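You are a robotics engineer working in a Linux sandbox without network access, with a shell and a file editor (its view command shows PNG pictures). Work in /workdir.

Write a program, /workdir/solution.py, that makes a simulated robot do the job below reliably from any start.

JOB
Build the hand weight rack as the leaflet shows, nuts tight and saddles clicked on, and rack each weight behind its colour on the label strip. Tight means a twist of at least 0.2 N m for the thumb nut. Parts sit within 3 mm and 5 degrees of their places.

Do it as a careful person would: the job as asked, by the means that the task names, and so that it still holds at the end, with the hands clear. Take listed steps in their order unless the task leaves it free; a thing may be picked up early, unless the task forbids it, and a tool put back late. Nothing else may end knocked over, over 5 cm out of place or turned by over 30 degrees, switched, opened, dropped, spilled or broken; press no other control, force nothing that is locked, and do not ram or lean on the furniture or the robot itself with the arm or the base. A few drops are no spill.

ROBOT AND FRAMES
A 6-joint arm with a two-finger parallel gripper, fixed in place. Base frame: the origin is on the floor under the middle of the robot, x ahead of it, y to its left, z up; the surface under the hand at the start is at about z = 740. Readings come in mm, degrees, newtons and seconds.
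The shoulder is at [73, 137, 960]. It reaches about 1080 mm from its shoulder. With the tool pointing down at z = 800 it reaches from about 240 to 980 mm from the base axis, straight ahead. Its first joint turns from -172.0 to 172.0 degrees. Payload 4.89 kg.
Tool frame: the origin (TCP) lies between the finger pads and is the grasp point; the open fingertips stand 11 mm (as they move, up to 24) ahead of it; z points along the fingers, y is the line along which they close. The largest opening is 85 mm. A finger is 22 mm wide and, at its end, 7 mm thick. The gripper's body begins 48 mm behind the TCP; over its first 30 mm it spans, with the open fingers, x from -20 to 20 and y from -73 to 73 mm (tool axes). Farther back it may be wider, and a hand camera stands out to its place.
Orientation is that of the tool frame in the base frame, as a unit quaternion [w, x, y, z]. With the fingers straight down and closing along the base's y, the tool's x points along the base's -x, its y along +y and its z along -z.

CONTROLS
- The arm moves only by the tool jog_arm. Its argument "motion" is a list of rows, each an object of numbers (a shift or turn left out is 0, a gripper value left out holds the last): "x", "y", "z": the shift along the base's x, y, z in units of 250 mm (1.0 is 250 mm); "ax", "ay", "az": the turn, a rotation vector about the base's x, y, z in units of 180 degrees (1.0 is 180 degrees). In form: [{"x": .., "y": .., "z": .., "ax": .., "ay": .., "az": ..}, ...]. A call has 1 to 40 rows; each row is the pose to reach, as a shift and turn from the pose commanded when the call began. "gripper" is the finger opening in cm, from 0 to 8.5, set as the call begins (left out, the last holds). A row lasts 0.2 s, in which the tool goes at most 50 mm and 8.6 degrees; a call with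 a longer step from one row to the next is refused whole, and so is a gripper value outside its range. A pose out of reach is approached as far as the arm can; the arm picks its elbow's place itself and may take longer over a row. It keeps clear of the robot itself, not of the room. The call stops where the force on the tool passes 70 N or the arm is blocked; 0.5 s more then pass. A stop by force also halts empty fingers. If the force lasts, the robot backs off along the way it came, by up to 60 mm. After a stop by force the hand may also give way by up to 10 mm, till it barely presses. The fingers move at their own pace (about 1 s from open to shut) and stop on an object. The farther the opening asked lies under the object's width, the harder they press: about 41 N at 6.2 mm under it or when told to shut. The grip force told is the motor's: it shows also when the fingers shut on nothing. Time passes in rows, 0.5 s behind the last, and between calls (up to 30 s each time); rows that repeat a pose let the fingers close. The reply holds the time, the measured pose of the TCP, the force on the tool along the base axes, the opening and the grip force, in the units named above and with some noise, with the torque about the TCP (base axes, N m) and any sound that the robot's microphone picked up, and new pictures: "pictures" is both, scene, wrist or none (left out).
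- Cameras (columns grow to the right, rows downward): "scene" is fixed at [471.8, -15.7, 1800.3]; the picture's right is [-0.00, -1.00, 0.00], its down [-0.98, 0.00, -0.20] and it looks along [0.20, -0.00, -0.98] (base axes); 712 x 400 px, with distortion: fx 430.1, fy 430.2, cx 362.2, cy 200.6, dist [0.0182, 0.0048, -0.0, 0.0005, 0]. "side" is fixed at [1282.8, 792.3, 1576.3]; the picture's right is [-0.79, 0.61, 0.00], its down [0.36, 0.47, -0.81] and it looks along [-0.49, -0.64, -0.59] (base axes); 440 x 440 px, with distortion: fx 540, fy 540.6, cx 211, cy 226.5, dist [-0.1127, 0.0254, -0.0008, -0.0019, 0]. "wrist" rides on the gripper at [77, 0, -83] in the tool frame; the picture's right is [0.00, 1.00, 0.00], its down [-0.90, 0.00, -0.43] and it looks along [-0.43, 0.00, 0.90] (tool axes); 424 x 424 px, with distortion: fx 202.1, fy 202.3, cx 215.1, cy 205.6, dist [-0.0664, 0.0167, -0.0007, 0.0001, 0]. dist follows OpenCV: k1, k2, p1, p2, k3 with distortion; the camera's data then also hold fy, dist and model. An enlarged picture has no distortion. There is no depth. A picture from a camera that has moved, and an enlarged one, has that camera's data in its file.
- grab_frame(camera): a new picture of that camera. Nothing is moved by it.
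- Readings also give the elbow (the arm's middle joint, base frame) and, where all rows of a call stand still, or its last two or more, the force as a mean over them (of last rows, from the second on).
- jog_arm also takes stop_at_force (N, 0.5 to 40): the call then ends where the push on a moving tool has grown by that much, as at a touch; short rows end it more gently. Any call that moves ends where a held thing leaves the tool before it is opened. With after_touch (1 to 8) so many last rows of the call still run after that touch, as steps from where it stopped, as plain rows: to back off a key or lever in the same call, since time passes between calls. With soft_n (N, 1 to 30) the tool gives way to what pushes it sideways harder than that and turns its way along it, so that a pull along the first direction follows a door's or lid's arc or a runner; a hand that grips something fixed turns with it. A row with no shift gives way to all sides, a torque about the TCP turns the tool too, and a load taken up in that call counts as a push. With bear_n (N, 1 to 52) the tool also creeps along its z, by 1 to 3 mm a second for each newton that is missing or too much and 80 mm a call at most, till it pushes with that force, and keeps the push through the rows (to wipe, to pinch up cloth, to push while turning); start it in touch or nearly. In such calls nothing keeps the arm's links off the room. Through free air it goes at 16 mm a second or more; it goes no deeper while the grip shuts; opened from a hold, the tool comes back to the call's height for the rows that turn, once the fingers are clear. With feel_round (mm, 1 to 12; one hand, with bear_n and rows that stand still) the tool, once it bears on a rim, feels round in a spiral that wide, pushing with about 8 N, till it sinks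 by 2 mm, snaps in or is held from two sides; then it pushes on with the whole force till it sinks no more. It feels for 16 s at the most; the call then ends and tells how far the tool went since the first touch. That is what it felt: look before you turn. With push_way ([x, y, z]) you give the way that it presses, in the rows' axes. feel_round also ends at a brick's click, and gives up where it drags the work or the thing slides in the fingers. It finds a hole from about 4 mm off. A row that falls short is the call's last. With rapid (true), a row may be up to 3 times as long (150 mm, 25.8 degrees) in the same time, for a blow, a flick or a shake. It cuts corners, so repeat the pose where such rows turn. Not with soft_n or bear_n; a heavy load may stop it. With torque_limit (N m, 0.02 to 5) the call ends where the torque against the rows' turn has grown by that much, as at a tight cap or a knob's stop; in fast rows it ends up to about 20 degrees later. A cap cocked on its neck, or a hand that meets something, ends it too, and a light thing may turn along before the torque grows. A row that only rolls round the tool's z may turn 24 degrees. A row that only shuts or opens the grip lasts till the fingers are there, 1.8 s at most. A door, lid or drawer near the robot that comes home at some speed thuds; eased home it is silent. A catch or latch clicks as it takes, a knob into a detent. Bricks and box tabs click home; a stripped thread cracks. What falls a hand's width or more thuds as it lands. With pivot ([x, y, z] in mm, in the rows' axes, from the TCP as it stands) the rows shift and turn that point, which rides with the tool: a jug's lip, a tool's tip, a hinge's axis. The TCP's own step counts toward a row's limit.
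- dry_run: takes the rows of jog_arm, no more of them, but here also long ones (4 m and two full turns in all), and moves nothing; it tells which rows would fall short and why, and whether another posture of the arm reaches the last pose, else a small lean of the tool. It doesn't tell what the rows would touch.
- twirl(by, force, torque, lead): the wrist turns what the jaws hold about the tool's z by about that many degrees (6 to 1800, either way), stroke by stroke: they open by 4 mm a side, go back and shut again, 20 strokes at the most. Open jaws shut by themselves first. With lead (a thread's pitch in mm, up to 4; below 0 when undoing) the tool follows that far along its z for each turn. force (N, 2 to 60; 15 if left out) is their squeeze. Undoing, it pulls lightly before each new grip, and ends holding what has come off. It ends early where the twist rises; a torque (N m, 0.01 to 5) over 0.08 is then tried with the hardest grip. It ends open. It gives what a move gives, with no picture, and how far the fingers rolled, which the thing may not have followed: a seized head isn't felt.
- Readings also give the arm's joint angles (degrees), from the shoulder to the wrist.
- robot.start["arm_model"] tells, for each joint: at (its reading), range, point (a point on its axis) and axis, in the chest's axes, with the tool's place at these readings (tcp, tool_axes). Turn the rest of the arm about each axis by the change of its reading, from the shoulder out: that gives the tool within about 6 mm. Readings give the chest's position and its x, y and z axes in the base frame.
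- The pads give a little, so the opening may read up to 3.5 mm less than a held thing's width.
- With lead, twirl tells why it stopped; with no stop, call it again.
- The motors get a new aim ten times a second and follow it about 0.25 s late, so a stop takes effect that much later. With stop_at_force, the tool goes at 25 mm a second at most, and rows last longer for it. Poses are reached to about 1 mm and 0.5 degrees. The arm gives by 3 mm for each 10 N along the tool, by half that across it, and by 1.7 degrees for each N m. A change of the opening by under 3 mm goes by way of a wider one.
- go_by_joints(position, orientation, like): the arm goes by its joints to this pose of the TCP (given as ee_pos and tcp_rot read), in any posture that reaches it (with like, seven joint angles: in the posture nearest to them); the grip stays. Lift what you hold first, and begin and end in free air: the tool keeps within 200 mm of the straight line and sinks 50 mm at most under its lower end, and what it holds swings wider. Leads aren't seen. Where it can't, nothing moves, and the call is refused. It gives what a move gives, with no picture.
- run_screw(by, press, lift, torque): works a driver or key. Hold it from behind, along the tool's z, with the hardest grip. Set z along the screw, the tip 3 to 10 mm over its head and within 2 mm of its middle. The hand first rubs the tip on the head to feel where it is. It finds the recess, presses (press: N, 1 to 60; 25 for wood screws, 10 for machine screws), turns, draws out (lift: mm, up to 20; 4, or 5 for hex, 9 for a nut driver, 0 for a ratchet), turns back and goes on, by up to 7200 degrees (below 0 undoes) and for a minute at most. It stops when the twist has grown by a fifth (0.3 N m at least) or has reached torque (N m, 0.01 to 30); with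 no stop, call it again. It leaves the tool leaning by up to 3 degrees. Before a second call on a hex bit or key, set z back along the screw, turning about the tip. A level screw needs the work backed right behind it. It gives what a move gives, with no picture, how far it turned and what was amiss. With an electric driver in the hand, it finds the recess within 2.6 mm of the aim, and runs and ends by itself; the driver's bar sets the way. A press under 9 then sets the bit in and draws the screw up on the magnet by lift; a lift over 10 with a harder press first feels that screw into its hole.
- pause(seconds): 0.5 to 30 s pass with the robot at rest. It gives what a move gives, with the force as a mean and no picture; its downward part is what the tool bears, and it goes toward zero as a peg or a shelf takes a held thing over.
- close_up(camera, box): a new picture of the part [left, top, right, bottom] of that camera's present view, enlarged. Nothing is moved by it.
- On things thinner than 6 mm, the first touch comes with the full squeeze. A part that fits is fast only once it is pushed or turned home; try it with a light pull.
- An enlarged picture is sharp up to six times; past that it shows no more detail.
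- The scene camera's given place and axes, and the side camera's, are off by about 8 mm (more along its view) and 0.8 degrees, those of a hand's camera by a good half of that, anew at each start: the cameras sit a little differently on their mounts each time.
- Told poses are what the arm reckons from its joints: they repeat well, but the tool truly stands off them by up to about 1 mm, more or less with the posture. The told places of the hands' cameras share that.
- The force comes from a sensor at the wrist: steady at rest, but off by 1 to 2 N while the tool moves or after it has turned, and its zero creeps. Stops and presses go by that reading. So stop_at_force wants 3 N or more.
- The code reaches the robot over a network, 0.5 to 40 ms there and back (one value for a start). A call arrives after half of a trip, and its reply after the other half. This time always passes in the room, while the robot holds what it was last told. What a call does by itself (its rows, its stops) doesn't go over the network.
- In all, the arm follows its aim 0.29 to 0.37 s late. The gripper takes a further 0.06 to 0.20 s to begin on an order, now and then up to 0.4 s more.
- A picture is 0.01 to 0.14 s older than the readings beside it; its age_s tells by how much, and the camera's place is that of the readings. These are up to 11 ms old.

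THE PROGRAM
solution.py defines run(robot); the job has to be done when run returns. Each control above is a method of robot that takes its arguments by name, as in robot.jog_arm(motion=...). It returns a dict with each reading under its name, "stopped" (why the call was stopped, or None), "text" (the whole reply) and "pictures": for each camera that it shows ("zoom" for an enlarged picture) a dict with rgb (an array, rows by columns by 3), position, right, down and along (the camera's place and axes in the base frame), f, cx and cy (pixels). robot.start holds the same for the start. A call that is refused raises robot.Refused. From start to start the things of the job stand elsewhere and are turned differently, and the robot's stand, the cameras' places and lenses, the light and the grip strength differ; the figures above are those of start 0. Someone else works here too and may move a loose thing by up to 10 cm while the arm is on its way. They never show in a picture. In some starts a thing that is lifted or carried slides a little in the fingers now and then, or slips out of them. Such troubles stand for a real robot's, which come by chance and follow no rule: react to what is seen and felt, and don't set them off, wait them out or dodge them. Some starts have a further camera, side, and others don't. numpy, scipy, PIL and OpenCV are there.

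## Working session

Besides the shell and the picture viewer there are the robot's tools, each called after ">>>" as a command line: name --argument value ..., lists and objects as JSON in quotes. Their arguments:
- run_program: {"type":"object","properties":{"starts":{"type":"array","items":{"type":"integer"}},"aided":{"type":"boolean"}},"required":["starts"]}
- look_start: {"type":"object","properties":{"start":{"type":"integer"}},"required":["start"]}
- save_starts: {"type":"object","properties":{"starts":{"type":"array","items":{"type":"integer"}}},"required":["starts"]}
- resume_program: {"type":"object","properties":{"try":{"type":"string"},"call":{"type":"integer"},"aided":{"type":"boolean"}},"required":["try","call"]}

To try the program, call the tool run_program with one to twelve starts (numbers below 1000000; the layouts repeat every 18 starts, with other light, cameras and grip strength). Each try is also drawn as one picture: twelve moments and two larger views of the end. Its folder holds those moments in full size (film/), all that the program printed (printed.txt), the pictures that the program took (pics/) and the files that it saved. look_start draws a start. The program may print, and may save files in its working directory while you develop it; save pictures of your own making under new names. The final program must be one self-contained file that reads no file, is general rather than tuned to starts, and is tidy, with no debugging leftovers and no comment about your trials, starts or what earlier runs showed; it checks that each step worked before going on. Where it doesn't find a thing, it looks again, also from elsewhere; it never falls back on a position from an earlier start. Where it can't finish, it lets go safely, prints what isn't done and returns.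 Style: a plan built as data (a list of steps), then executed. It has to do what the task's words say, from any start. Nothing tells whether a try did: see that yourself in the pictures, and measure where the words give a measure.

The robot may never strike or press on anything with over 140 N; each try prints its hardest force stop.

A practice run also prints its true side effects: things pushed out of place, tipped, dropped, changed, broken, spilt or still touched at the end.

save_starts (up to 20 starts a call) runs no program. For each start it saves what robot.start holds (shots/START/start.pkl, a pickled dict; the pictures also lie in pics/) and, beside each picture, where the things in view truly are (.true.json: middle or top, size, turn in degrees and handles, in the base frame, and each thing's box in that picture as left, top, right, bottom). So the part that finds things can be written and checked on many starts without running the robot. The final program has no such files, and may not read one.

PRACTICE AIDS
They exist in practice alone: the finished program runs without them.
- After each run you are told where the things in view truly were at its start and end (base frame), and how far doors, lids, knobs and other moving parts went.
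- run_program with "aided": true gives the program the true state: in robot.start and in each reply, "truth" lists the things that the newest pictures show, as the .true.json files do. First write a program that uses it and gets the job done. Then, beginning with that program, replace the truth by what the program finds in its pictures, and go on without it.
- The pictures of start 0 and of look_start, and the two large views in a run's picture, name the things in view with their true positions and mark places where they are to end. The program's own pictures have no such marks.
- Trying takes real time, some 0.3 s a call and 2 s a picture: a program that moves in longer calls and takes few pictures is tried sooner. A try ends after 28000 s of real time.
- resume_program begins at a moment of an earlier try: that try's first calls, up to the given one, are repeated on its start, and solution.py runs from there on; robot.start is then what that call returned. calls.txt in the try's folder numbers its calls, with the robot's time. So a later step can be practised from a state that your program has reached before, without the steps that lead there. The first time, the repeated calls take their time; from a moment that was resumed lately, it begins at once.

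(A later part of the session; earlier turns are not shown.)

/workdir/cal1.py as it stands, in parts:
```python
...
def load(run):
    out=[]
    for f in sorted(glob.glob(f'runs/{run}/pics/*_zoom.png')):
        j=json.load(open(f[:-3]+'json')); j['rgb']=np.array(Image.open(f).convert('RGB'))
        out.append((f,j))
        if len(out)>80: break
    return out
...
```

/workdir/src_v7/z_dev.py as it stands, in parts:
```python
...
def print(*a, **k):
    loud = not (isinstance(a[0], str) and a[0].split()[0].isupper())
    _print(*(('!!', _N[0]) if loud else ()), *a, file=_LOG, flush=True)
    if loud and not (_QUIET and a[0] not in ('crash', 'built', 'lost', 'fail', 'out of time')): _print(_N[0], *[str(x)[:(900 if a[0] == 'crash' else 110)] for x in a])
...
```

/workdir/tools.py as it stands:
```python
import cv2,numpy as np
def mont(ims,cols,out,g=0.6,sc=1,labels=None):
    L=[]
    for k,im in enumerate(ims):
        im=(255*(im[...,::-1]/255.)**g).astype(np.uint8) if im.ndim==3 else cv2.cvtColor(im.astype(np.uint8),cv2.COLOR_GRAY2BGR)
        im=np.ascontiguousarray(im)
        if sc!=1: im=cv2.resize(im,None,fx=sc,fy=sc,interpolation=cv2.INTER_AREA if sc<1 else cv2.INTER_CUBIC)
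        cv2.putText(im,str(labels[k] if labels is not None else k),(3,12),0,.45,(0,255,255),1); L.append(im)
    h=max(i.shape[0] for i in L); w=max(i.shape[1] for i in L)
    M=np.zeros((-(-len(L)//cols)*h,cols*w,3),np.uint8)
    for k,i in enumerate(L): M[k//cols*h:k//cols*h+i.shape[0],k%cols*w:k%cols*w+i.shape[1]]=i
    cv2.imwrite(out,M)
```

```bash
cd /workdir && sed -n 1345,1740p solution.py
```

```text
    """The ways to hold a part: from straight above it, or else from all sides."""
    if shape is NUT:            # each hold: where, how wide, how far the tips reach past, its cost
        holds = [(pose(z=9, yaw=yaw), 26, 6, 0) for yaw in range(0, 180, 18 if leaning else 36)]
    elif shape is SADDLE:
        holds = [(pose(z=11), 33, 8, 0), (pose(z=17, yaw=90), 52, 7, 3)]
    elif shape in BARS:
        holds = [(pose(x, 0, 8), shape.size[1], 5.4, abs(x) / 4) for x in (0, -12, 12)]
        thickness = shape.boxes[0, 1, 2]
        if leaning:             # also by its thickness, and across two opposite edges
            diagonal = shape.size[1], thickness
            holds += [(pose(0, y, thickness / 2, roll=90), thickness, 5, 0) for y in (-9.5, 9.5)]
            holds += [(pose(z=thickness / 2, roll=side * bearing_of(diagonal)), np.hypot(*diagonal) - 1, 9, 2)
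                      for side in (-1, 1)]
    else:
        holds = [(pose(z=shape.middle[2], roll=roll), 24, 16, 0) for roll in (range(0, 360, 10) if leaning else (0,))]
    if not leaning:
        pitches, shares, sides = (0,), (1,), (0,)
    elif shape in BARS:
        pitches, shares, sides = range(0, 360, 15), (1, 0.6, 0.2), (0,)
    elif shape in WEIGHTS:
        pitches, shares, sides = range(0, 360, 6), (1, 0.7, 0.45), (0,)
    else:
        pitches, shares, sides = range(0, 360, 6), (1, 0.7, 0.45, 0.25, 0.05), (0, -2, 2)
    leans = [pose(yaw=yaw, pitch=pitch) for yaw in (0, 180) for pitch in pitches]
    return [Grasp(spot @ lean @ shifted(np.eye(4), side, 0, fingertip(width) - share * depth),
                  width, cost + 6 * (1 - share))
            for (spot, width, depth, cost), lean, share, side in product(holds, leans, shares, sides)]


def crooked_grasps(part):
    """Grasps from straight above at any turn of the hand. They hold the part by its corners or else square it up."""
    points = apply(part.pose, part.shape.points)
    widths = {yaw: np.ptp(points @ pose(yaw=yaw)[:3, 1]) for yaw in range(0, 360, 10)}
    return [Grasp(inverse(part.pose) @ pose(*part.middle, yaw) @ pose(z=fingertip(width) - 3), width, 8)
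            for yaw, width in widths.items() if width < WIDE - 20]


def end_grasps(shape):
    """Pairs of grasps that lean out over an end of a bar: one from its underside and the like from its top."""
    thickness, width = shape.boxes[0, 1, 2], shape.size[1]
    hands = [pose(yaw=yaw) @ pose(shape.size[0] / 2 - 24, 0, 2.5 + 11 * np.sin(np.radians(lean)), pitch=lean)
             @ pose(z=fingertip(width)) for yaw in (0, 180) for lean in (30, 40, 50, 58)]
    return [(Grasp(pose(z=thickness, roll=180) @ hand, width, 0), Grasp(hand, width, 0)) for hand in hands]


def least_match(part):
    """The match that a part has at least if it lies where it is thought to."""
    if tilt_of(part.pose) > 2:
        return SEEN - 0.1
    return PLAINLY_SEEN if part.shape in BARS else SEEN


class Handler:
    """Picks parts up, carries them and puts them down."""

    def __init__(self, arm, bench):
        self.arm, self.bench = arm, bench
        self.width = 0.0        # of what the fingers hold
        self.play = PLAY

    def effort(self, hand, width, part):
        """How awkward it is to come to the part with the hand at this pose, and to leave again."""
        if tilt_of(hand) > 62:
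            return np.inf
        floor = apply(hand, hand_cloud(round(width) + 3))[:, 2].min() - self.bench.table
        if floor < 1.2:
            return np.inf
        roll = abs(self.arm.roll(hand))
        spare = FULL_STRETCH - max(self.arm.stretch(hand), self.arm.stretch(shifted(hand, z=90)))
        if roll > 162 or spare < 3 or self.arm.cramped(hand @ pose(z=60)):
            return np.inf
        if tilt_of(hand) > 20 and not self.forearm_clears(hand):
            return np.inf
        ways = [np.eye(3)[2], hand[:3, 2]][:1 + (tilt_of(hand) > 5)]
        points = apply(hand, hand_cloud(round(width) + self.play if width else 0))
        points = np.vstack([points] + [points + far * way for way in ways for far in (18, 40)])
        room = self.bench.clearance(points, part, 5)
        if room < -1:
            return np.inf
        return roll / 100 + tilt_of(hand) / 20 + max(0, 25 - spare) / 6 + 1.5 * (5 - room + max(0, 2.5 - floor))

    def forearm_clears(self, hand):
        points = self.arm.knuckle(hand)
        room = min(points[0, 2] - self.bench.table, self.bench.clearance(points, enough=KNUCKLE_RADIUS))
        return room >= KNUCKLE_RADIUS

    def best_move(self, part, goals, leaning=False):
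        """The cost, the grasp and the goal of the easiest way to bring the part to one of the goals."""
        shape = part.shape
        goals = [goal @ turn for goal in goals for turn in shape.turns]
        turning = [angle_between(part.pose, goal) / 200 for goal in goals]
        options = [(grasp.cost + self.effort(part.pose @ grasp.hand, grasp.width, part), grasp)
                   for grasp in grasps_of(shape, leaning) + (crooked_grasps(part) if leaning else [])]
        best = np.inf, None, None
        for cost, grasp in sorted(options, key=lambda option: option[0]):
            if cost >= best[0]:
                break
            if box_distance(shape.cloud, grasp.hand, hand_boxes(grasp.width)[-5:]).min() < 12:
                continue
            for goal, turn in zip(goals, turning):
                hand = goal @ grasp.hand
                if cost + turn + tilt_of(hand) / 20 < best[0]:
                    move = cost + turn + self.effort(hand, grasp.width, part), grasp, goal
                    best = min(best, move, key=lambda each: each[0])
        return best

    def travel(self, target):
        """Goes up, across and down to the target, nowhere much higher than what stands in the way calls for."""
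        arm, bench = self.arm, self.bench
        points, least, margin, stride = hand_cloud(round(arm.gap)), 60.0, 18.0, 29.0
        if bench.held:
            points = np.vstack([points, bench.held.cloud])
            least, margin, stride = 18.0, 13 + bench.held.shape.size[0] / 50, 22.0

        def height_needed(where):
            level = apply(at_height(where, 0), points)
            z = max(bench.table + least - level[:, 2].min(), min(arm.pose[2, 3], target[2, 3]))
            while bench.clearance(level + [0, 0, z], enough=margin) < margin:
                z += 6
            return z

        way = [arm.pose] + arm.path(arm.pose, at_height(target, arm.pose[2, 3]), stride)
        heights = maximum_filter1d([height_needed(each) for each in way], 3)
        heights[[0, -1]] = np.maximum(heights[[0, -1]], (arm.pose[2, 3], target[2, 3]))
        ramps = stride * np.abs(np.subtract.outer(range(len(way)), range(len(way))))
        way = [arm.reachable(at_height(*each)) for each in zip(way, (heights - ramps).max(1))]
        if not arm.is_at(way[0], 2, 1):
            arm.move(way[0], stride)
            self.check_grip()
        if not arm.is_at(way[-1], 2, 1):
            arm.follow(way[1:] + way[-1:])
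            self.check_grip()
        if not arm.is_at(target, 2, 1):
            arm.move(target, stride)
            self.check_grip()

    def check_grip(self):
        if self.bench.held and self.arm.gap < self.width - 4:
            raise Trouble(f"the {self.bench.held.shape.name} has slipped")

    def take(self, part, goals, leaning=False):
        """Picks the part up so that it can be brought to one of the goals, and tells to which."""
        arm, bench = self.arm, self.bench
        _, grasp, goal = self.best_move(part, goals, leaning)
        if grasp:
            self.travel(part.pose @ grasp.hand @ pose(z=95))
            arm.grip(grasp.width + 30)
            seen = bench.examine(part.shape, part.pose, bench.things(part))
            if seen.match > least_match(part):
                part.pose = seen.pose
            elif not bench.hidden(part):
                bench.loose.remove(part)
                raise Trouble(f"the {part.shape.name} is no longer where it lay")
            _, grasp, goal = self.best_move(part, [goal], leaning)
        if not grasp:
            raise Trouble(f"the fingers cannot get at the {part.shape.name}")
        self.reach_round(part, grasp)
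        self.pick_up(part, grasp)
        return goal

    def reach_round(self, part, grasp):
        """Brings the open fingers to either side of the part."""
        arm, hand = self.arm, part.pose @ grasp.hand
        if angle_between(arm.pose, hand) > 15:
            self.travel(hand @ pose(z=95))
        points = apply(hand, hand_cloud(round(grasp.width)))
        floor = (points[:, 2].min() - self.bench.table - 2) / (abs(hand[2, 1]) + 0.01)
        arm.grip(grasp.width + np.clip(min(self.bench.clearance(points, part), 2 * floor), 4, 16))
        proud = apply(inverse(grasp.hand), part.shape.points)[:, 2].max() + fingertip(grasp.width)
        before = hand @ pose(z=min(proud + 5, 50))
        arm.move(hand @ pose(z=60))
        touched = arm.feel(before, 6, 5)
        if not touched:
            arm.settle(before)
            touched = arm.feel(hand, 6)
        if touched and distance(arm.pose, hand) > 2:
            self.bench.loose.remove(part)
            raise Trouble(f"the fingers met something on their way to the {part.shape.name}")
        if not touched:
            arm.settle(hand)

    def clasp(self, part, grasp):
        """Shuts the fingers on the part."""
        arm, bench = self.arm, self.bench
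        arm.grip(SHUT)
        bench.loose.remove(part)
        if abs(arm.gap - grasp.width) > 3.5:
            arm.grip(max(arm.gap, grasp.width) + 6)
            raise Trouble(f"the {part.shape.name} was not grasped as meant")
        bench.held, self.width = Thing(part.shape, inverse(grasp.hand)), arm.gap

    def pick_up(self, part, grasp):
        arm, bench = self.arm, self.bench
        self.clasp(part, grasp)
        seen = bench.examine(part.shape, part.pose, bench.things(), 4)
        if seen.match > least_match(part) - (0.1 if part.shape in BARS else 0.2):
            bench.held.pose = inverse(arm.pose) @ seen.pose
        elif not bench.hidden(part):
            self.release()
            raise Trouble(f"the {part.shape.name} is not seen in the fingers")
        start = arm.pose
        caught = arm.feel(shifted(start, z=20), 18, 5)
        self.check_grip()
        if caught:
            arm.move(start)
            self.release()
            raise Trouble(f"the {part.shape.name} is caught on something")

    def measure_held(self):
        """Measures how the part sits in the fingers."""
        arm, held = self.arm, self.bench.held
        self.check_grip()
        back = inverse(held.pose)
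        slides = [back @ pose(x, 0, z, pitch=pitch) @ held.pose
                  for x, z, pitch in product((-6, 0, 6), (6, 0, -6, -12), (-10, 0, 10))]
        seen = self.bench.examine(held.shape, arm.pose @ held.pose, (), 4, spread(2, 0.3, 1, 0.1, 2, 0.1, back), slides)
        if seen.match < SEEN - 0.1:
            raise Trouble(f"the {held.shape.name} does not sit in the fingers as it did")
        held.pose = inverse(arm.pose) @ seen.pose

    def hand_for(self, goal, above=0.0):
        """The hand's pose that puts the held part so far above the goal."""
        return shifted(goal, z=above) @ inverse(self.bench.held.pose)

    def awkwardness(self, goal):
        """What it takes to bring the held part to this goal."""
        hand = self.hand_for(goal)
        return min(self.effort(hand, self.width, None), 100 + tilt_of(hand)) + angle_between(hand, self.arm.pose) / 200

    def height_over(self, goal):
        return (self.arm.pose @ self.bench.held.pose)[2, 3] - goal[2, 3]

    def lower(self, goal):
        """Lowers the part until it bears on something, and tells how far above the goal that is."""
        self.arm.feel(shifted(self.arm.pose, z=-self.height_over(goal) - 3), 6, 2)
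        self.check_grip()
        return self.height_over(goal)

    def release(self):
        self.arm.grip(self.arm.gap + (11 if abs(self.arm.pose[2, 1]) < 0.3 else 5))
        self.bench.held = None
        self.withdraw(70)

    def withdraw(self, way):
        with suppress(OutOfReach):
            self.arm.move(self.arm.pose @ pose(z=way), 15)

    def put_down(self, goal):
        self.travel(self.hand_for(goal, 20))
        self.lower(shifted(goal, z=-10))
        self.release()

    def rearrange(self, part):
        """Makes one move toward having the part upright and clear of other things."""
        bench, shape = self.bench, part.shape
        spots = bench.free_places(part, part.pose)
        tipped = [[spot @ pose(z=lift) @ shape.resting(*rest) for spot in spots]
                  for rest, lift in product(shape.rests, (4, 12) if shape in BARS else (2,))]
        handy = ([place for place in places if self.can_right(part, place)] for places in tipped
                 if shape not in BARS and not self.can_right(part, part.pose))
        better = ([place for place in places if self.is_better(part, place)] for places in tipped)
        other = (bench.random.permutation(places)[:2] for places in tipped)
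        if not (self.lay_out(part, [spots]) or self.turn_over(part) or self.lay_out(part, handy)
                or self.lay_out(part, better) or self.make_room(part) or self.lay_out(part, other)):
            bench.loose.remove(part)
            raise Trouble(f"the fingers cannot get at the {shape.name}")

    def can_right(self, part, place):
        """Whether at this place the part could be taken in a way that allows it to be set upright."""
        return any(self.effort(place @ grasp.hand, grasp.width, part) < np.inf
                   for grasp in grasps_of(part.shape, True) if tilt_of(grasp.hand) < 55)

    def room_round(self, part, where):
        """A measure of the room round and over the part at this pose, and above all round its middle."""
        points = np.vstack([apply(where, part.shape.cloud) + (0, 0, z) for z in (0, 20)])
        weights = np.tile(1 + 8 * (np.abs(part.shape.cloud[:, 0]) < 30), 2)
        return np.average(np.sqrt(self.bench.clearances(points, part, 30).clip(0)), weights=weights) ** 2

    def is_better(self, part, place):
        """Whether the part would be more nearly upright at the place, or else easier to get at."""
        return (tilt_of(place) < max(tilt_of(part.pose) - 15, 50) or self.bench.over_frame(part.middle)
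                or self.room_round(part, place) > self.room_round(part, part.pose) + 2)

    def lay_out(self, part, choices):
        """Brings the part to a place in the first of these lists for which that can be done; tells whether it can."""
        for places in choices:
            places = [place for place in places if self.bench.clearance(apply(place, part.shape.cloud), part) > 5]
            if places and self.best_move(part, places, leaning=True)[1]:
                place = self.take(part, places, leaning=True)
                self.put_down(place)
                self.bench.survey([part.shape], place[:3, 3])
                return True
        return False

    def swing(self, shape, lying, grasp):
        """A bar's poses while it is raised by the grasped end, until it stands on the other."""
        along = np.sign(grasp.hand[0, 3]) * lying[:3, 0]
        foot = lying[:3, 3] - along * shape.size[0] / 2
        axis = np.cross(along, (0, 0, 1)) / np.hypot(*along[:2])
        poses = [twist(np.r_[foot, angle * axis]) @ shifted(lying, *-foot)
                 for angle in np.linspace(0, np.arccos(along[2]), 31)]
        return [shifted(each, z=self.bench.table - apply(each, shape.points)[:, 2].min()) for each in poses]

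    def turn_over(self, part):
        """Stands a bar that is upside down on its end, takes it from the other side and lays it down, if it can."""
        arm, bench, shape = self.arm, self.bench, part.shape
        if shape is not STRIP or tilt_of(part.pose) < 170 or part.middle[2] > bench.table + 10:
            return False
        upright = pose(*part.middle[:2], bench.table, bearing_of(part.pose[:3, 0]))

        def cost(grasps):
            first, second = [[each @ grasp.hand for each in self.swing(shape, lying, grasp)[::30]]
                             for lying, grasp in zip((part.pose, upright), grasps)]
            if max(arm.stretch(hand) for hand in arm.path(first[1], second[1])) > FULL_STRETCH - 40:
                return np.inf
            return sum(self.effort(hand, shape.size[1], part) for hand in first + second)

        first, second = min(end_grasps(shape), key=cost)
        if cost((first, second)) == np.inf:
            return False
        rising, sinking = self.swing(shape, part.pose, first), self.swing(shape, upright, second)[::-1]
        self.travel(part.pose @ first.hand @ pose(z=95))
        self.reach_round(part, first)
        self.clasp(part, first)
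        arm.follow([self.hand_for(each, 2) for each in rising + rising[-1:]])
        self.lower(rising[-1])
        self.release()
        bench.loose.append(Thing(shape, rising[-1]))
        self.reach_round(bench.loose[-1], second)
        self.clasp(bench.loose[-1], second)
        arm.move(self.hand_for(rising[-1], 5))
        arm.move(self.hand_for(sinking[0], 5))
        arm.follow([self.hand_for(each, 2) for each in sinking[:-1]])
        arm.feel(self.hand_for(upright), 8, 2)
        self.release()
        bench.survey([shape], upright[:3, 3])
        return True

    def best_drag(self, mover, part):
        """The room that the part gains by the best drag of the mover, the hand's pose for that and its way."""
        bench, lying, points = self.bench, mover.pose, mover.cloud
        top = points[np.linalg.norm(points[:, :2] - mover.middle[:2], axis=1) < 16]
        top = top[top[:, 2] > top[:, 2].max() - 1.5].mean(0)
        hands = [pose(*top, yaw, lean) @ pose(-11 * np.sign(lean), 0, fingertip(SHUT))
                 for yaw in bearing_of(lying[:3, 0]) + np.arange(0, 360, 30) for lean in (0, 20, 40, 55)]
        hand = min(hands, key=lambda each: self.effort(each, SHUT, mover))
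        moved = np.vstack([points, apply(hand, hand_cloud(SHUT))])
        ways, tightest = [np.zeros(3)], min(bench.clearance(moved, mover), 0) - 1
        for yaw in bearing_of(lying[:3, 0]) + np.arange(0, 360, 30):
            line = [pose(yaw=yaw)[:3, 0] * far for far in range(6, 150, 6)]
            ways += takewhile(lambda way: bench.clearance(moved + way, mover, 5) > tightest, line)
        merits = []
        for way in ways:
            mover.pose = shifted(lying, *way)
            merits.append(self.room_round(part, part.pose) - bench.overhang(points + way).max() / 3
                          - np.linalg.norm(way) / 50)
        mover.pose = lying
        gain = max(merits) - merits[0] if self.effort(hand, SHUT, mover) < np.inf else 0
        return gain, hand, ways[np.argmax(merits)]

    def make_room(self, part):
        """Draws the part or a neighbour aside, with the shut fingertips on top of it, if that gains room."""
        arm, bench = self.arm, self.bench
        drags = {mover: self.best_drag(mover, part) for mover in bench.loose
                 if box_distance(part.cloud, mover.pose, mover.shape.boxes).min() < 20}
        mover = max(drags, key=lambda each: drags[each][0])
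        gain, hand, way = drags[mover]
        if gain < 0.5:
            return False
        arm.grip(SHUT)
        self.travel(hand @ pose(z=50))
        bench.loose = [each for each in bench.loose if each not in (part, mover)]
        if not arm.feel(shifted(hand, z=5), 6, 5):
            arm.feel(shifted(hand, z=-6), 6, 2)
        shares = np.r_[0, 0, 0, 0, np.linspace(0, 1, int(min(np.linalg.norm(way) / 2.5 + 2, 35))), 1]
        arm.jog([shifted(arm.pose, *share * way) for share in shares], bear_n=12, push_way=[0, 0, -1])
        arm.move(shifted(arm.pose, z=6))
        self.withdraw(70)
        bench.survey([part.shape, mover.shape], part.middle)
        return True

    def free_hand(self):
        """Lays what the hand may hold on a free spot of the table, and rises."""
        arm, bench = self.arm, self.bench
        if bench.held and arm.gap > 5:
            shape = bench.held.shape
            places = [spot @ shape.resting(*rest) @ turn for spot in bench.free_places(bench.held, arm.pose)
                      for rest in ((0, 0), *shape.rests) for turn in shape.turns]
            self.width = arm.gap
            self.put_down(min(places, key=lambda place: self.awkwardness(place) + tilt_of(place) / 3))
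        elif bench.held:
            bench.held = None
            arm.grip(self.width)
        if arm.pose[2, 3] < bench.table + 150:
            self.withdraw(60)
        bench.rise()
```

```bash
cd /workdir && sed -n 1740,1959p solution.py
```

```text
        bench.rise()

    def leave_off(self):
        """Frees the hand; where no free spot can be reached, it sets the part down right beneath it."""
        arm, bench = self.arm, self.bench
        with suppress(Trouble, arm.robot.Refused):
            self.free_hand()
        with suppress(Trouble, arm.robot.Refused):
            if bench.held:
                arm.feel(at_height(arm.pose, bench.table), 6)
                self.release()


# ------------------------------------------------------------------ building

ATTEMPTS = 8
TIGHT = 0.2                     # N m


@dataclass(eq=False)
class Step:
    title: str
    shape: Shape
    place: np.ndarray           # in the axes of the part that carries it
    entry: float                # how far above its place the part first meets the rack
    proud: float                # how far above its place it may stand when it has been set on
    fasten: object = None       # the Builder's method that takes it from there
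    carrier: "Step" = None      # none stands for the frame


class Builder(Handler):
    """Carries out the steps of the plan."""

    def __init__(self, arm, bench, plan):
        super().__init__(arm, bench)
        self.plan = plan

    def goal(self, step):
        carrier = self.bench.built[step.carrier].pose if step.carrier else np.eye(4)
        return self.bench.frame @ carrier @ step.place

    def fetch(self, step):
        """Takes the handiest part for the step."""
        goals = [self.goal(step)]
        for _ in range(6):
            costs = {part: self.best_move(part, goals)[0] if tilt_of(part.pose) < 2 else np.inf
                     for part in self.bench.loose if part.shape is step.shape}
            if not costs:
                raise Missing(f"no {step.shape.name} is to be seen")
            part = min(costs, key=lambda each: (not self.astray(each), costs[each], self.arm.stretch(each.pose)))
            if costs[part] < np.inf:
                return self.take(part, goals)
            self.rearrange(part)
        raise Trouble(f"the {step.shape.name} does not lie so that it can be fitted")

    def astray(self, part):
        """Whether the part has fallen over, on to something or into the frame."""
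        return tilt_of(part.pose) > 2 or part.pose[2, 3] > self.bench.table + 3 or self.bench.over_frame(part.middle)

    def measure_carrier(self, step):
        """Measures afresh how the rail runs under the hand."""
        arm, bench = self.arm, self.bench
        rail = bench.built[step.carrier]
        stretch = [self.goal(step)[:3, 3], apply(at_height(arm.pose, self.goal(step)[2, 3]), (-85, 0, 0))]
        seen = fit([arm.look(stretch)], RAIL, bench.frame @ rail.pose, bench.parts(rail) + bench.in_hand(), 3,
                   spread(0.001, 2, 0.001, 0.001, 0.001, 0.001))
        if seen.match > SEEN:
            rail.pose = inverse(bench.frame) @ seen.pose

    def mount(self, step):
        """Sets the held part on its place, measuring anew whenever it catches; tells whether it is fast there."""
        for _ in range(4):
            turn = min(step.shape.turns, key=lambda each: self.awkwardness(self.goal(step) @ each))
            self.travel(self.hand_for(self.goal(step) @ turn, step.entry + 25))
            self.bench.check_rack()
            if step.carrier:
                self.measure_carrier(step)
            self.measure_held()
            goal = self.goal(step) @ turn
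            if self.insert(step, goal):
                return step.fasten is None or step.fasten(self, goal)
        raise Trouble(f"the {step.shape.name} does not go home")

    def insert(self, step, goal):
        """Lowers the part on to its place, feeling round for pins; tells whether it went down far enough."""
        arm = self.arm
        arm.snapped = False
        arm.settle(self.hand_for(goal, step.entry + 4))
        first = self.lower(goal)
        if first > step.proud and step.shape not in WEIGHTS and not arm.snapped:
            arm.jog([arm.pose] * 5, bear_n=12, feel_round=2.5)
            self.check_grip()
        return arm.snapped or self.height_over(goal) < step.proud

    def click(self, goal):
        """Presses the saddle down and listens for its snap."""
        if not self.arm.snapped:
            self.arm.jog([self.arm.pose] * 6, bear_n=14)
            self.check_grip()
        return self.arm.snapped

    def screw(self, goal):
        """Turns the nut down until it is tight, with a good margin where the grip is strong enough for that."""
        reached = 0.0
        for _ in range(8):
            reached = max(reached, self.arm.twirl(THREAD_PITCH, 2 * TIGHT))
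            if reached >= 1.5 * TIGHT:
                break
        if reached < TIGHT:
            self.release()
            raise Trouble("the nut does not come tight")
        return True

    def inspect(self, step):
        """Tells whether the step's part is seen at its place, and if so takes note of it."""
        bench, goal = self.bench, self.goal(step)

        def in_place(seen):
            off = inverse(goal) @ seen.pose
            turned = tilt_of(seen.pose) if step.shape is NUT else angle_between(goal, seen.pose)
            return seen.match > SEEN - 0.05 and distance(goal, seen.pose) < 2.5 and turned < 4

        freedom = spread(3, 3, 1, 0.3, 1, 20)
        seen = bench.examine(step.shape, goal, bench.things(), 4, freedom)
        if not in_place(seen):
            views = bench.look_round(goal[:3, 3], apply(goal, step.shape.points))
            guess = goal @ pose(yaw=yaw_of(inverse(goal) @ seen.pose))
            seen = fit(views, step.shape, guess, bench.things(), 4, freedom)
            if not in_place(seen):
                return False
        off = inverse(goal) @ seen.pose
        bench.built[step] = Thing(step.shape, inverse(bench.frame) @ goal @ pose(*off[:2, 3], yaw=yaw_of(off)))
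        return True

    def places_for(self, step):
        """The steps at which to try the part: a saddle snaps on some pegs only, so it may serve any that is free."""
        if step.shape is not SADDLE:
            return [step]
        free = [each for each in self.plan if each.shape is SADDLE and each not in self.bench.built]
        return sorted(free, key=lambda each: [other.place[0, 3] for other in free].index(each.place[0, 3])
                      < free.index(each))

    def attempt(self, step):
        self.fetch(step)
        for place in self.places_for(step):
            if self.mount(place):
                self.release()
                if not self.inspect(place):
                    raise Trouble(f"the {place.title} is not seen at its place")
                return
        raise Trouble(f"the {step.shape.name} does not hold")

    def do(self, step):
        """Works on the step until it is done; after each trouble it frees the hand and looks about."""
        troubles, upset = 0, False
        while step not in self.bench.built:
            self.play = PLAY + (0, 0, 6, -4)[troubles % 4]
            try:
                if upset:
                    self.free_hand()
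                    near = apply(self.arm.pose, (0, 0, -100))
                    self.bench.measure_frame()
                    self.bench.survey([step.shape], near)
                    upset = False
                elif step.shape is not SADDLE or not any(each.shape is SADDLE for each in self.bench.built):
                    self.bench.measure_frame()
                self.attempt(step)
            except (Trouble, self.arm.robot.Refused) as trouble:
                print(f"{step.title}: {trouble}")
                troubles, upset = troubles + (ATTEMPTS // 2 if isinstance(trouble, Missing) else 1), True
                if troubles >= ATTEMPTS:
                    raise Trouble(f"gave up on the {step.title}") from trouble

    def review(self):
        """Looks whether the parts that lie loose on the rack are still at their places."""
        bench = self.bench
        for step in self.plan:
            if step.shape in (STRIP, *WEIGHTS):
                bench.look_over(apply(bench.facing, (0, 70, 0)), 280)
                del bench.built[step]
                self.inspect(step)


# ------------------------------------------------------------------ the job

def make_plan():
    """The leaflet's steps in their order."""
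    strip = Step("label strip", STRIP, pose(0, STRIP_Y, BAR_TOP), entry=11, proud=2)
    rails = [Step(f"{name} rail", RAIL, pose(0, y, BEAM_TOP), entry=STUD_TOP - BEAM_TOP, proud=2)
             for name, y in zip(("front", "back"), RAIL_Y)]
    rail_top = BEAM_TOP + RAIL_HEIGHT
    nuts = [Step(f"nut on the {rail.title}", NUT, pose(x, y, rail_top), entry=STUD_TOP - rail_top, proud=10.5,
                 fasten=Builder.screw) for rail, x, y in zip(rails, (-SIDE_X, SIDE_X), RAIL_Y)]
    saddles = [Step(f"saddle {k + 1} on the {rail.title}", SADDLE, pose(x, 0, RAIL_HEIGHT - SKIRT), entry=SKIRT,
                    proud=2, fasten=Builder.click, carrier=rail) for rail in rails for k, x in enumerate(PEG_X)]
    weights = [Step(f"{shape.name} in place {k + 1}", shape,
                    pose(x, np.mean(RAIL_Y), rail_top - SKIRT + SADDLE_FLOOR, 90), entry=10, proud=3)
               for k, (x, shape) in enumerate(zip(PEG_X, (PINK, PINK, GREEN, GREEN)))]
    return [strip, *rails, *nuts, *saddles, *weights]


def run(robot):
    plan = make_plan()
    arm = Arm(robot)
    bench = Bench(arm, [step.shape for step in plan])
    builder = Builder(arm, bench, plan)
    try:
        bench.calibrate_camera()
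        bench.survey(bench.shapes)
        for _ in range(3):
            for step in plan:
                builder.do(step)
            builder.review()
            if len(bench.built) == len(plan):
                break
    except Exception as trouble:        # whatever it is, the hand has to let go safely
        print(f"Stopping: {trouble}")
        builder.leave_off()
    left = [step.title for step in plan if step not in bench.built]
    print("Not done: " + ", ".join(left) if left else "The rack is built and the weights are racked.")
```

```bash
cd /workdir && cat mis.py; cat pv.py; grep -v "close_up$\|jog_arm$" runs/029_start285/calls.txt | head -30; ls runs/029_start285/pics | head -5; cat runs/029_start285/pics/$(ls runs/029_start285/pics | grep json | sed -n 100p)
```

```text
import glob,json,sys,numpy as np
for run in sys.argv[1:]:
    L=[(int(f.split('/')[-1].split('_')[0]),json.load(open(f))) for f in glob.glob(f'runs/{run}/pics/*_zoom.json')]; L.sort(key=lambda a:a[0])
    for i,(n,j) in enumerate(L):
        if n>330 and j['position'][2]>1140 and j['f']<330:
            print(run,[(m,np.round(k['position']).astype(int).tolist(),round(k['f'])) for m,k in L[i-3:i+3]])
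import sys,numpy as np,cv2
from PIL import Image
from tools import mont
ns=[int(a) for a in sys.argv[2].split(',')]
mont([(255*(np.array(Image.open(f'runs/{sys.argv[1]}/pics/{n:03d}_zoom.png').convert('RGB'))/255)**0.7).astype(np.uint8) for n in ns],int(sys.argv[3]) if len(sys.argv)>3 else 4,'v/a.png',1,1,ns)
220 291.3 s twirl
221 356.2 s twirl
222 382.2 s twirl
251 491.0 s twirl
252 556.4 s twirl
253 581.8 s twirl
000_scene.json
000_scene.png
000_side.json
000_side.png
000_wrist.json
{"position": [534.6, -224.4, 944.7], "right": [-0.6878, 0.7258, -0.0054], "down": [0.6533, 0.6223, 0.4313], "along": [0.3164, 0.2932, -0.9022], "f": 1115.4, "cx": 186.6, "cy": 981.1, "age_s": 0.081}
```

```bash
cd /workdir && python3 mis.py 029_start267 029_start281 029_start285 029_start286 029_start287 | cut -c1-260
```

```text
029_start267 [(467, [352, -260, 944], 1038), (479, [605, -416, 1014], 460), (481, [815, -143, 1014], 460), (483, [245, -247, 1163], 280), (484, [245, -247, 1164], 1186), (487, [308, -325, 945], 1040)]
029_start281 [(393, [325, -317, 944], 1037), (408, [520, -307, 1013], 457), (410, [755, -54, 1014], 460), (412, [228, -297, 1162], 278), (413, [228, -297, 1163], 1159), (416, [363, -373, 945], 1038)]
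029_start285 [(529, [580, -396, 944], 1063), (544, [605, -416, 1013], 466), (546, [816, -143, 1014], 468), (548, [465, -393, 1163], 297), (549, [465, -392, 1163], 1196), (552, [530, -359, 945], 1064)]
029_start287 [(439, [403, -328, 944], 1052), (453, [533, -421, 1013], 464), (455, [756, -159, 1013], 466), (457, [304, -326, 1163], 289), (458, [305, -326, 1163], 1179), (461, [342, -388, 945], 1053)]
```

```bash
cd /workdir && python3 - <<'EOF'
import numpy as np,glob
from PIL import Image, ImageDraw
rows=[('267',[467,483,484,487]),('281',[393,412,413,416]),('285',[529,548,549,552]),('287',[439,457,458,461])]
W=360
m=Image.new('RGB',(4*W,4*W))
for r,(s,ns) in enumerate(rows):
    for c,n in enumerate(ns):
        a=np.array(Image.open(f'runs/029_start{s}/pics/{n:03d}_zoom.png').convert('RGB'))
        im=Image.fromarray((255*(a/255)**0.7).astype(np.uint8)).resize((W,W))
        ImageDraw.Draw(im).text((4,4),f'{s} {n}',fill=(255,0,0))
        m.paste(im,(c*W,r*W))
m.save('v/miss29.png')
EOF
```

```text
(no output)
```

View /workdir/v/miss29.png

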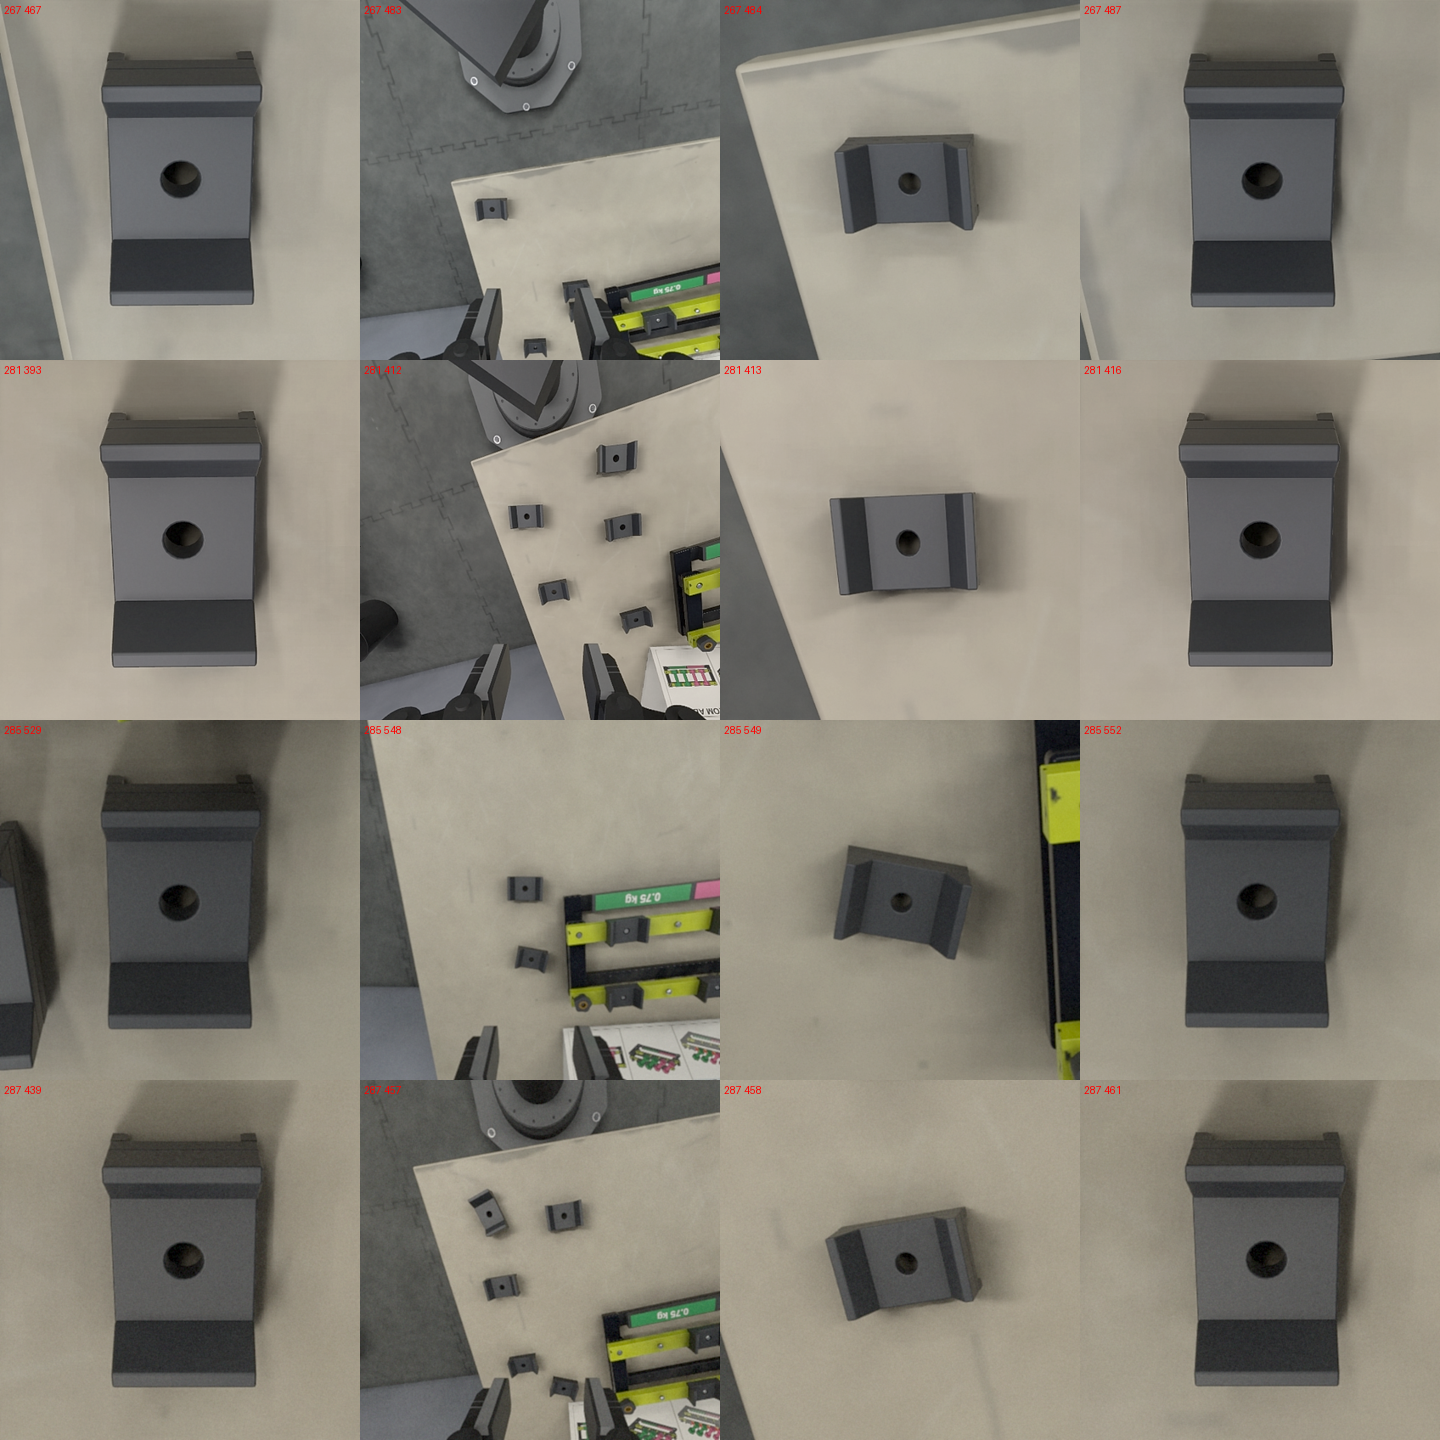

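```bash
cd /workdir && cp solution.py sol_029.py && python3 - <<'EOF'
import json,numpy as np
from PIL import Image
def at(s,n):
    j=json.load(open(f'runs/029_start{s}/pics/{n:03d}_zoom.json')); w,h=Image.open(f'runs/029_start{s}/pics/{n:03d}_zoom.png').size
    d=np.array(j['along'])+np.array(j['right'])*(w/2-j['cx'])/j['f']+np.array(j['down'])*(h/2-j['cy'])/j['f']
    p=np.array(j['position']); return p+d*(754-p[2])/d[2]
for s,a,b in (('267',467,484),('281',393,413),('285',529,549),('287',439,458)):
    print(s,at(s,a).round()[:2],at(s,b).round()[:2],round(np.linalg.norm(at(s,a)-at(s,b))))
EOF
```

```text
267 [ 293. -310.] [ 246. -370.] 76
281 [ 265. -361.] [ 198. -336.] 72
285 [ 523. -449.] [ 564. -481.] 51
287 [ 347. -383.] [ 285. -448.] 90
```

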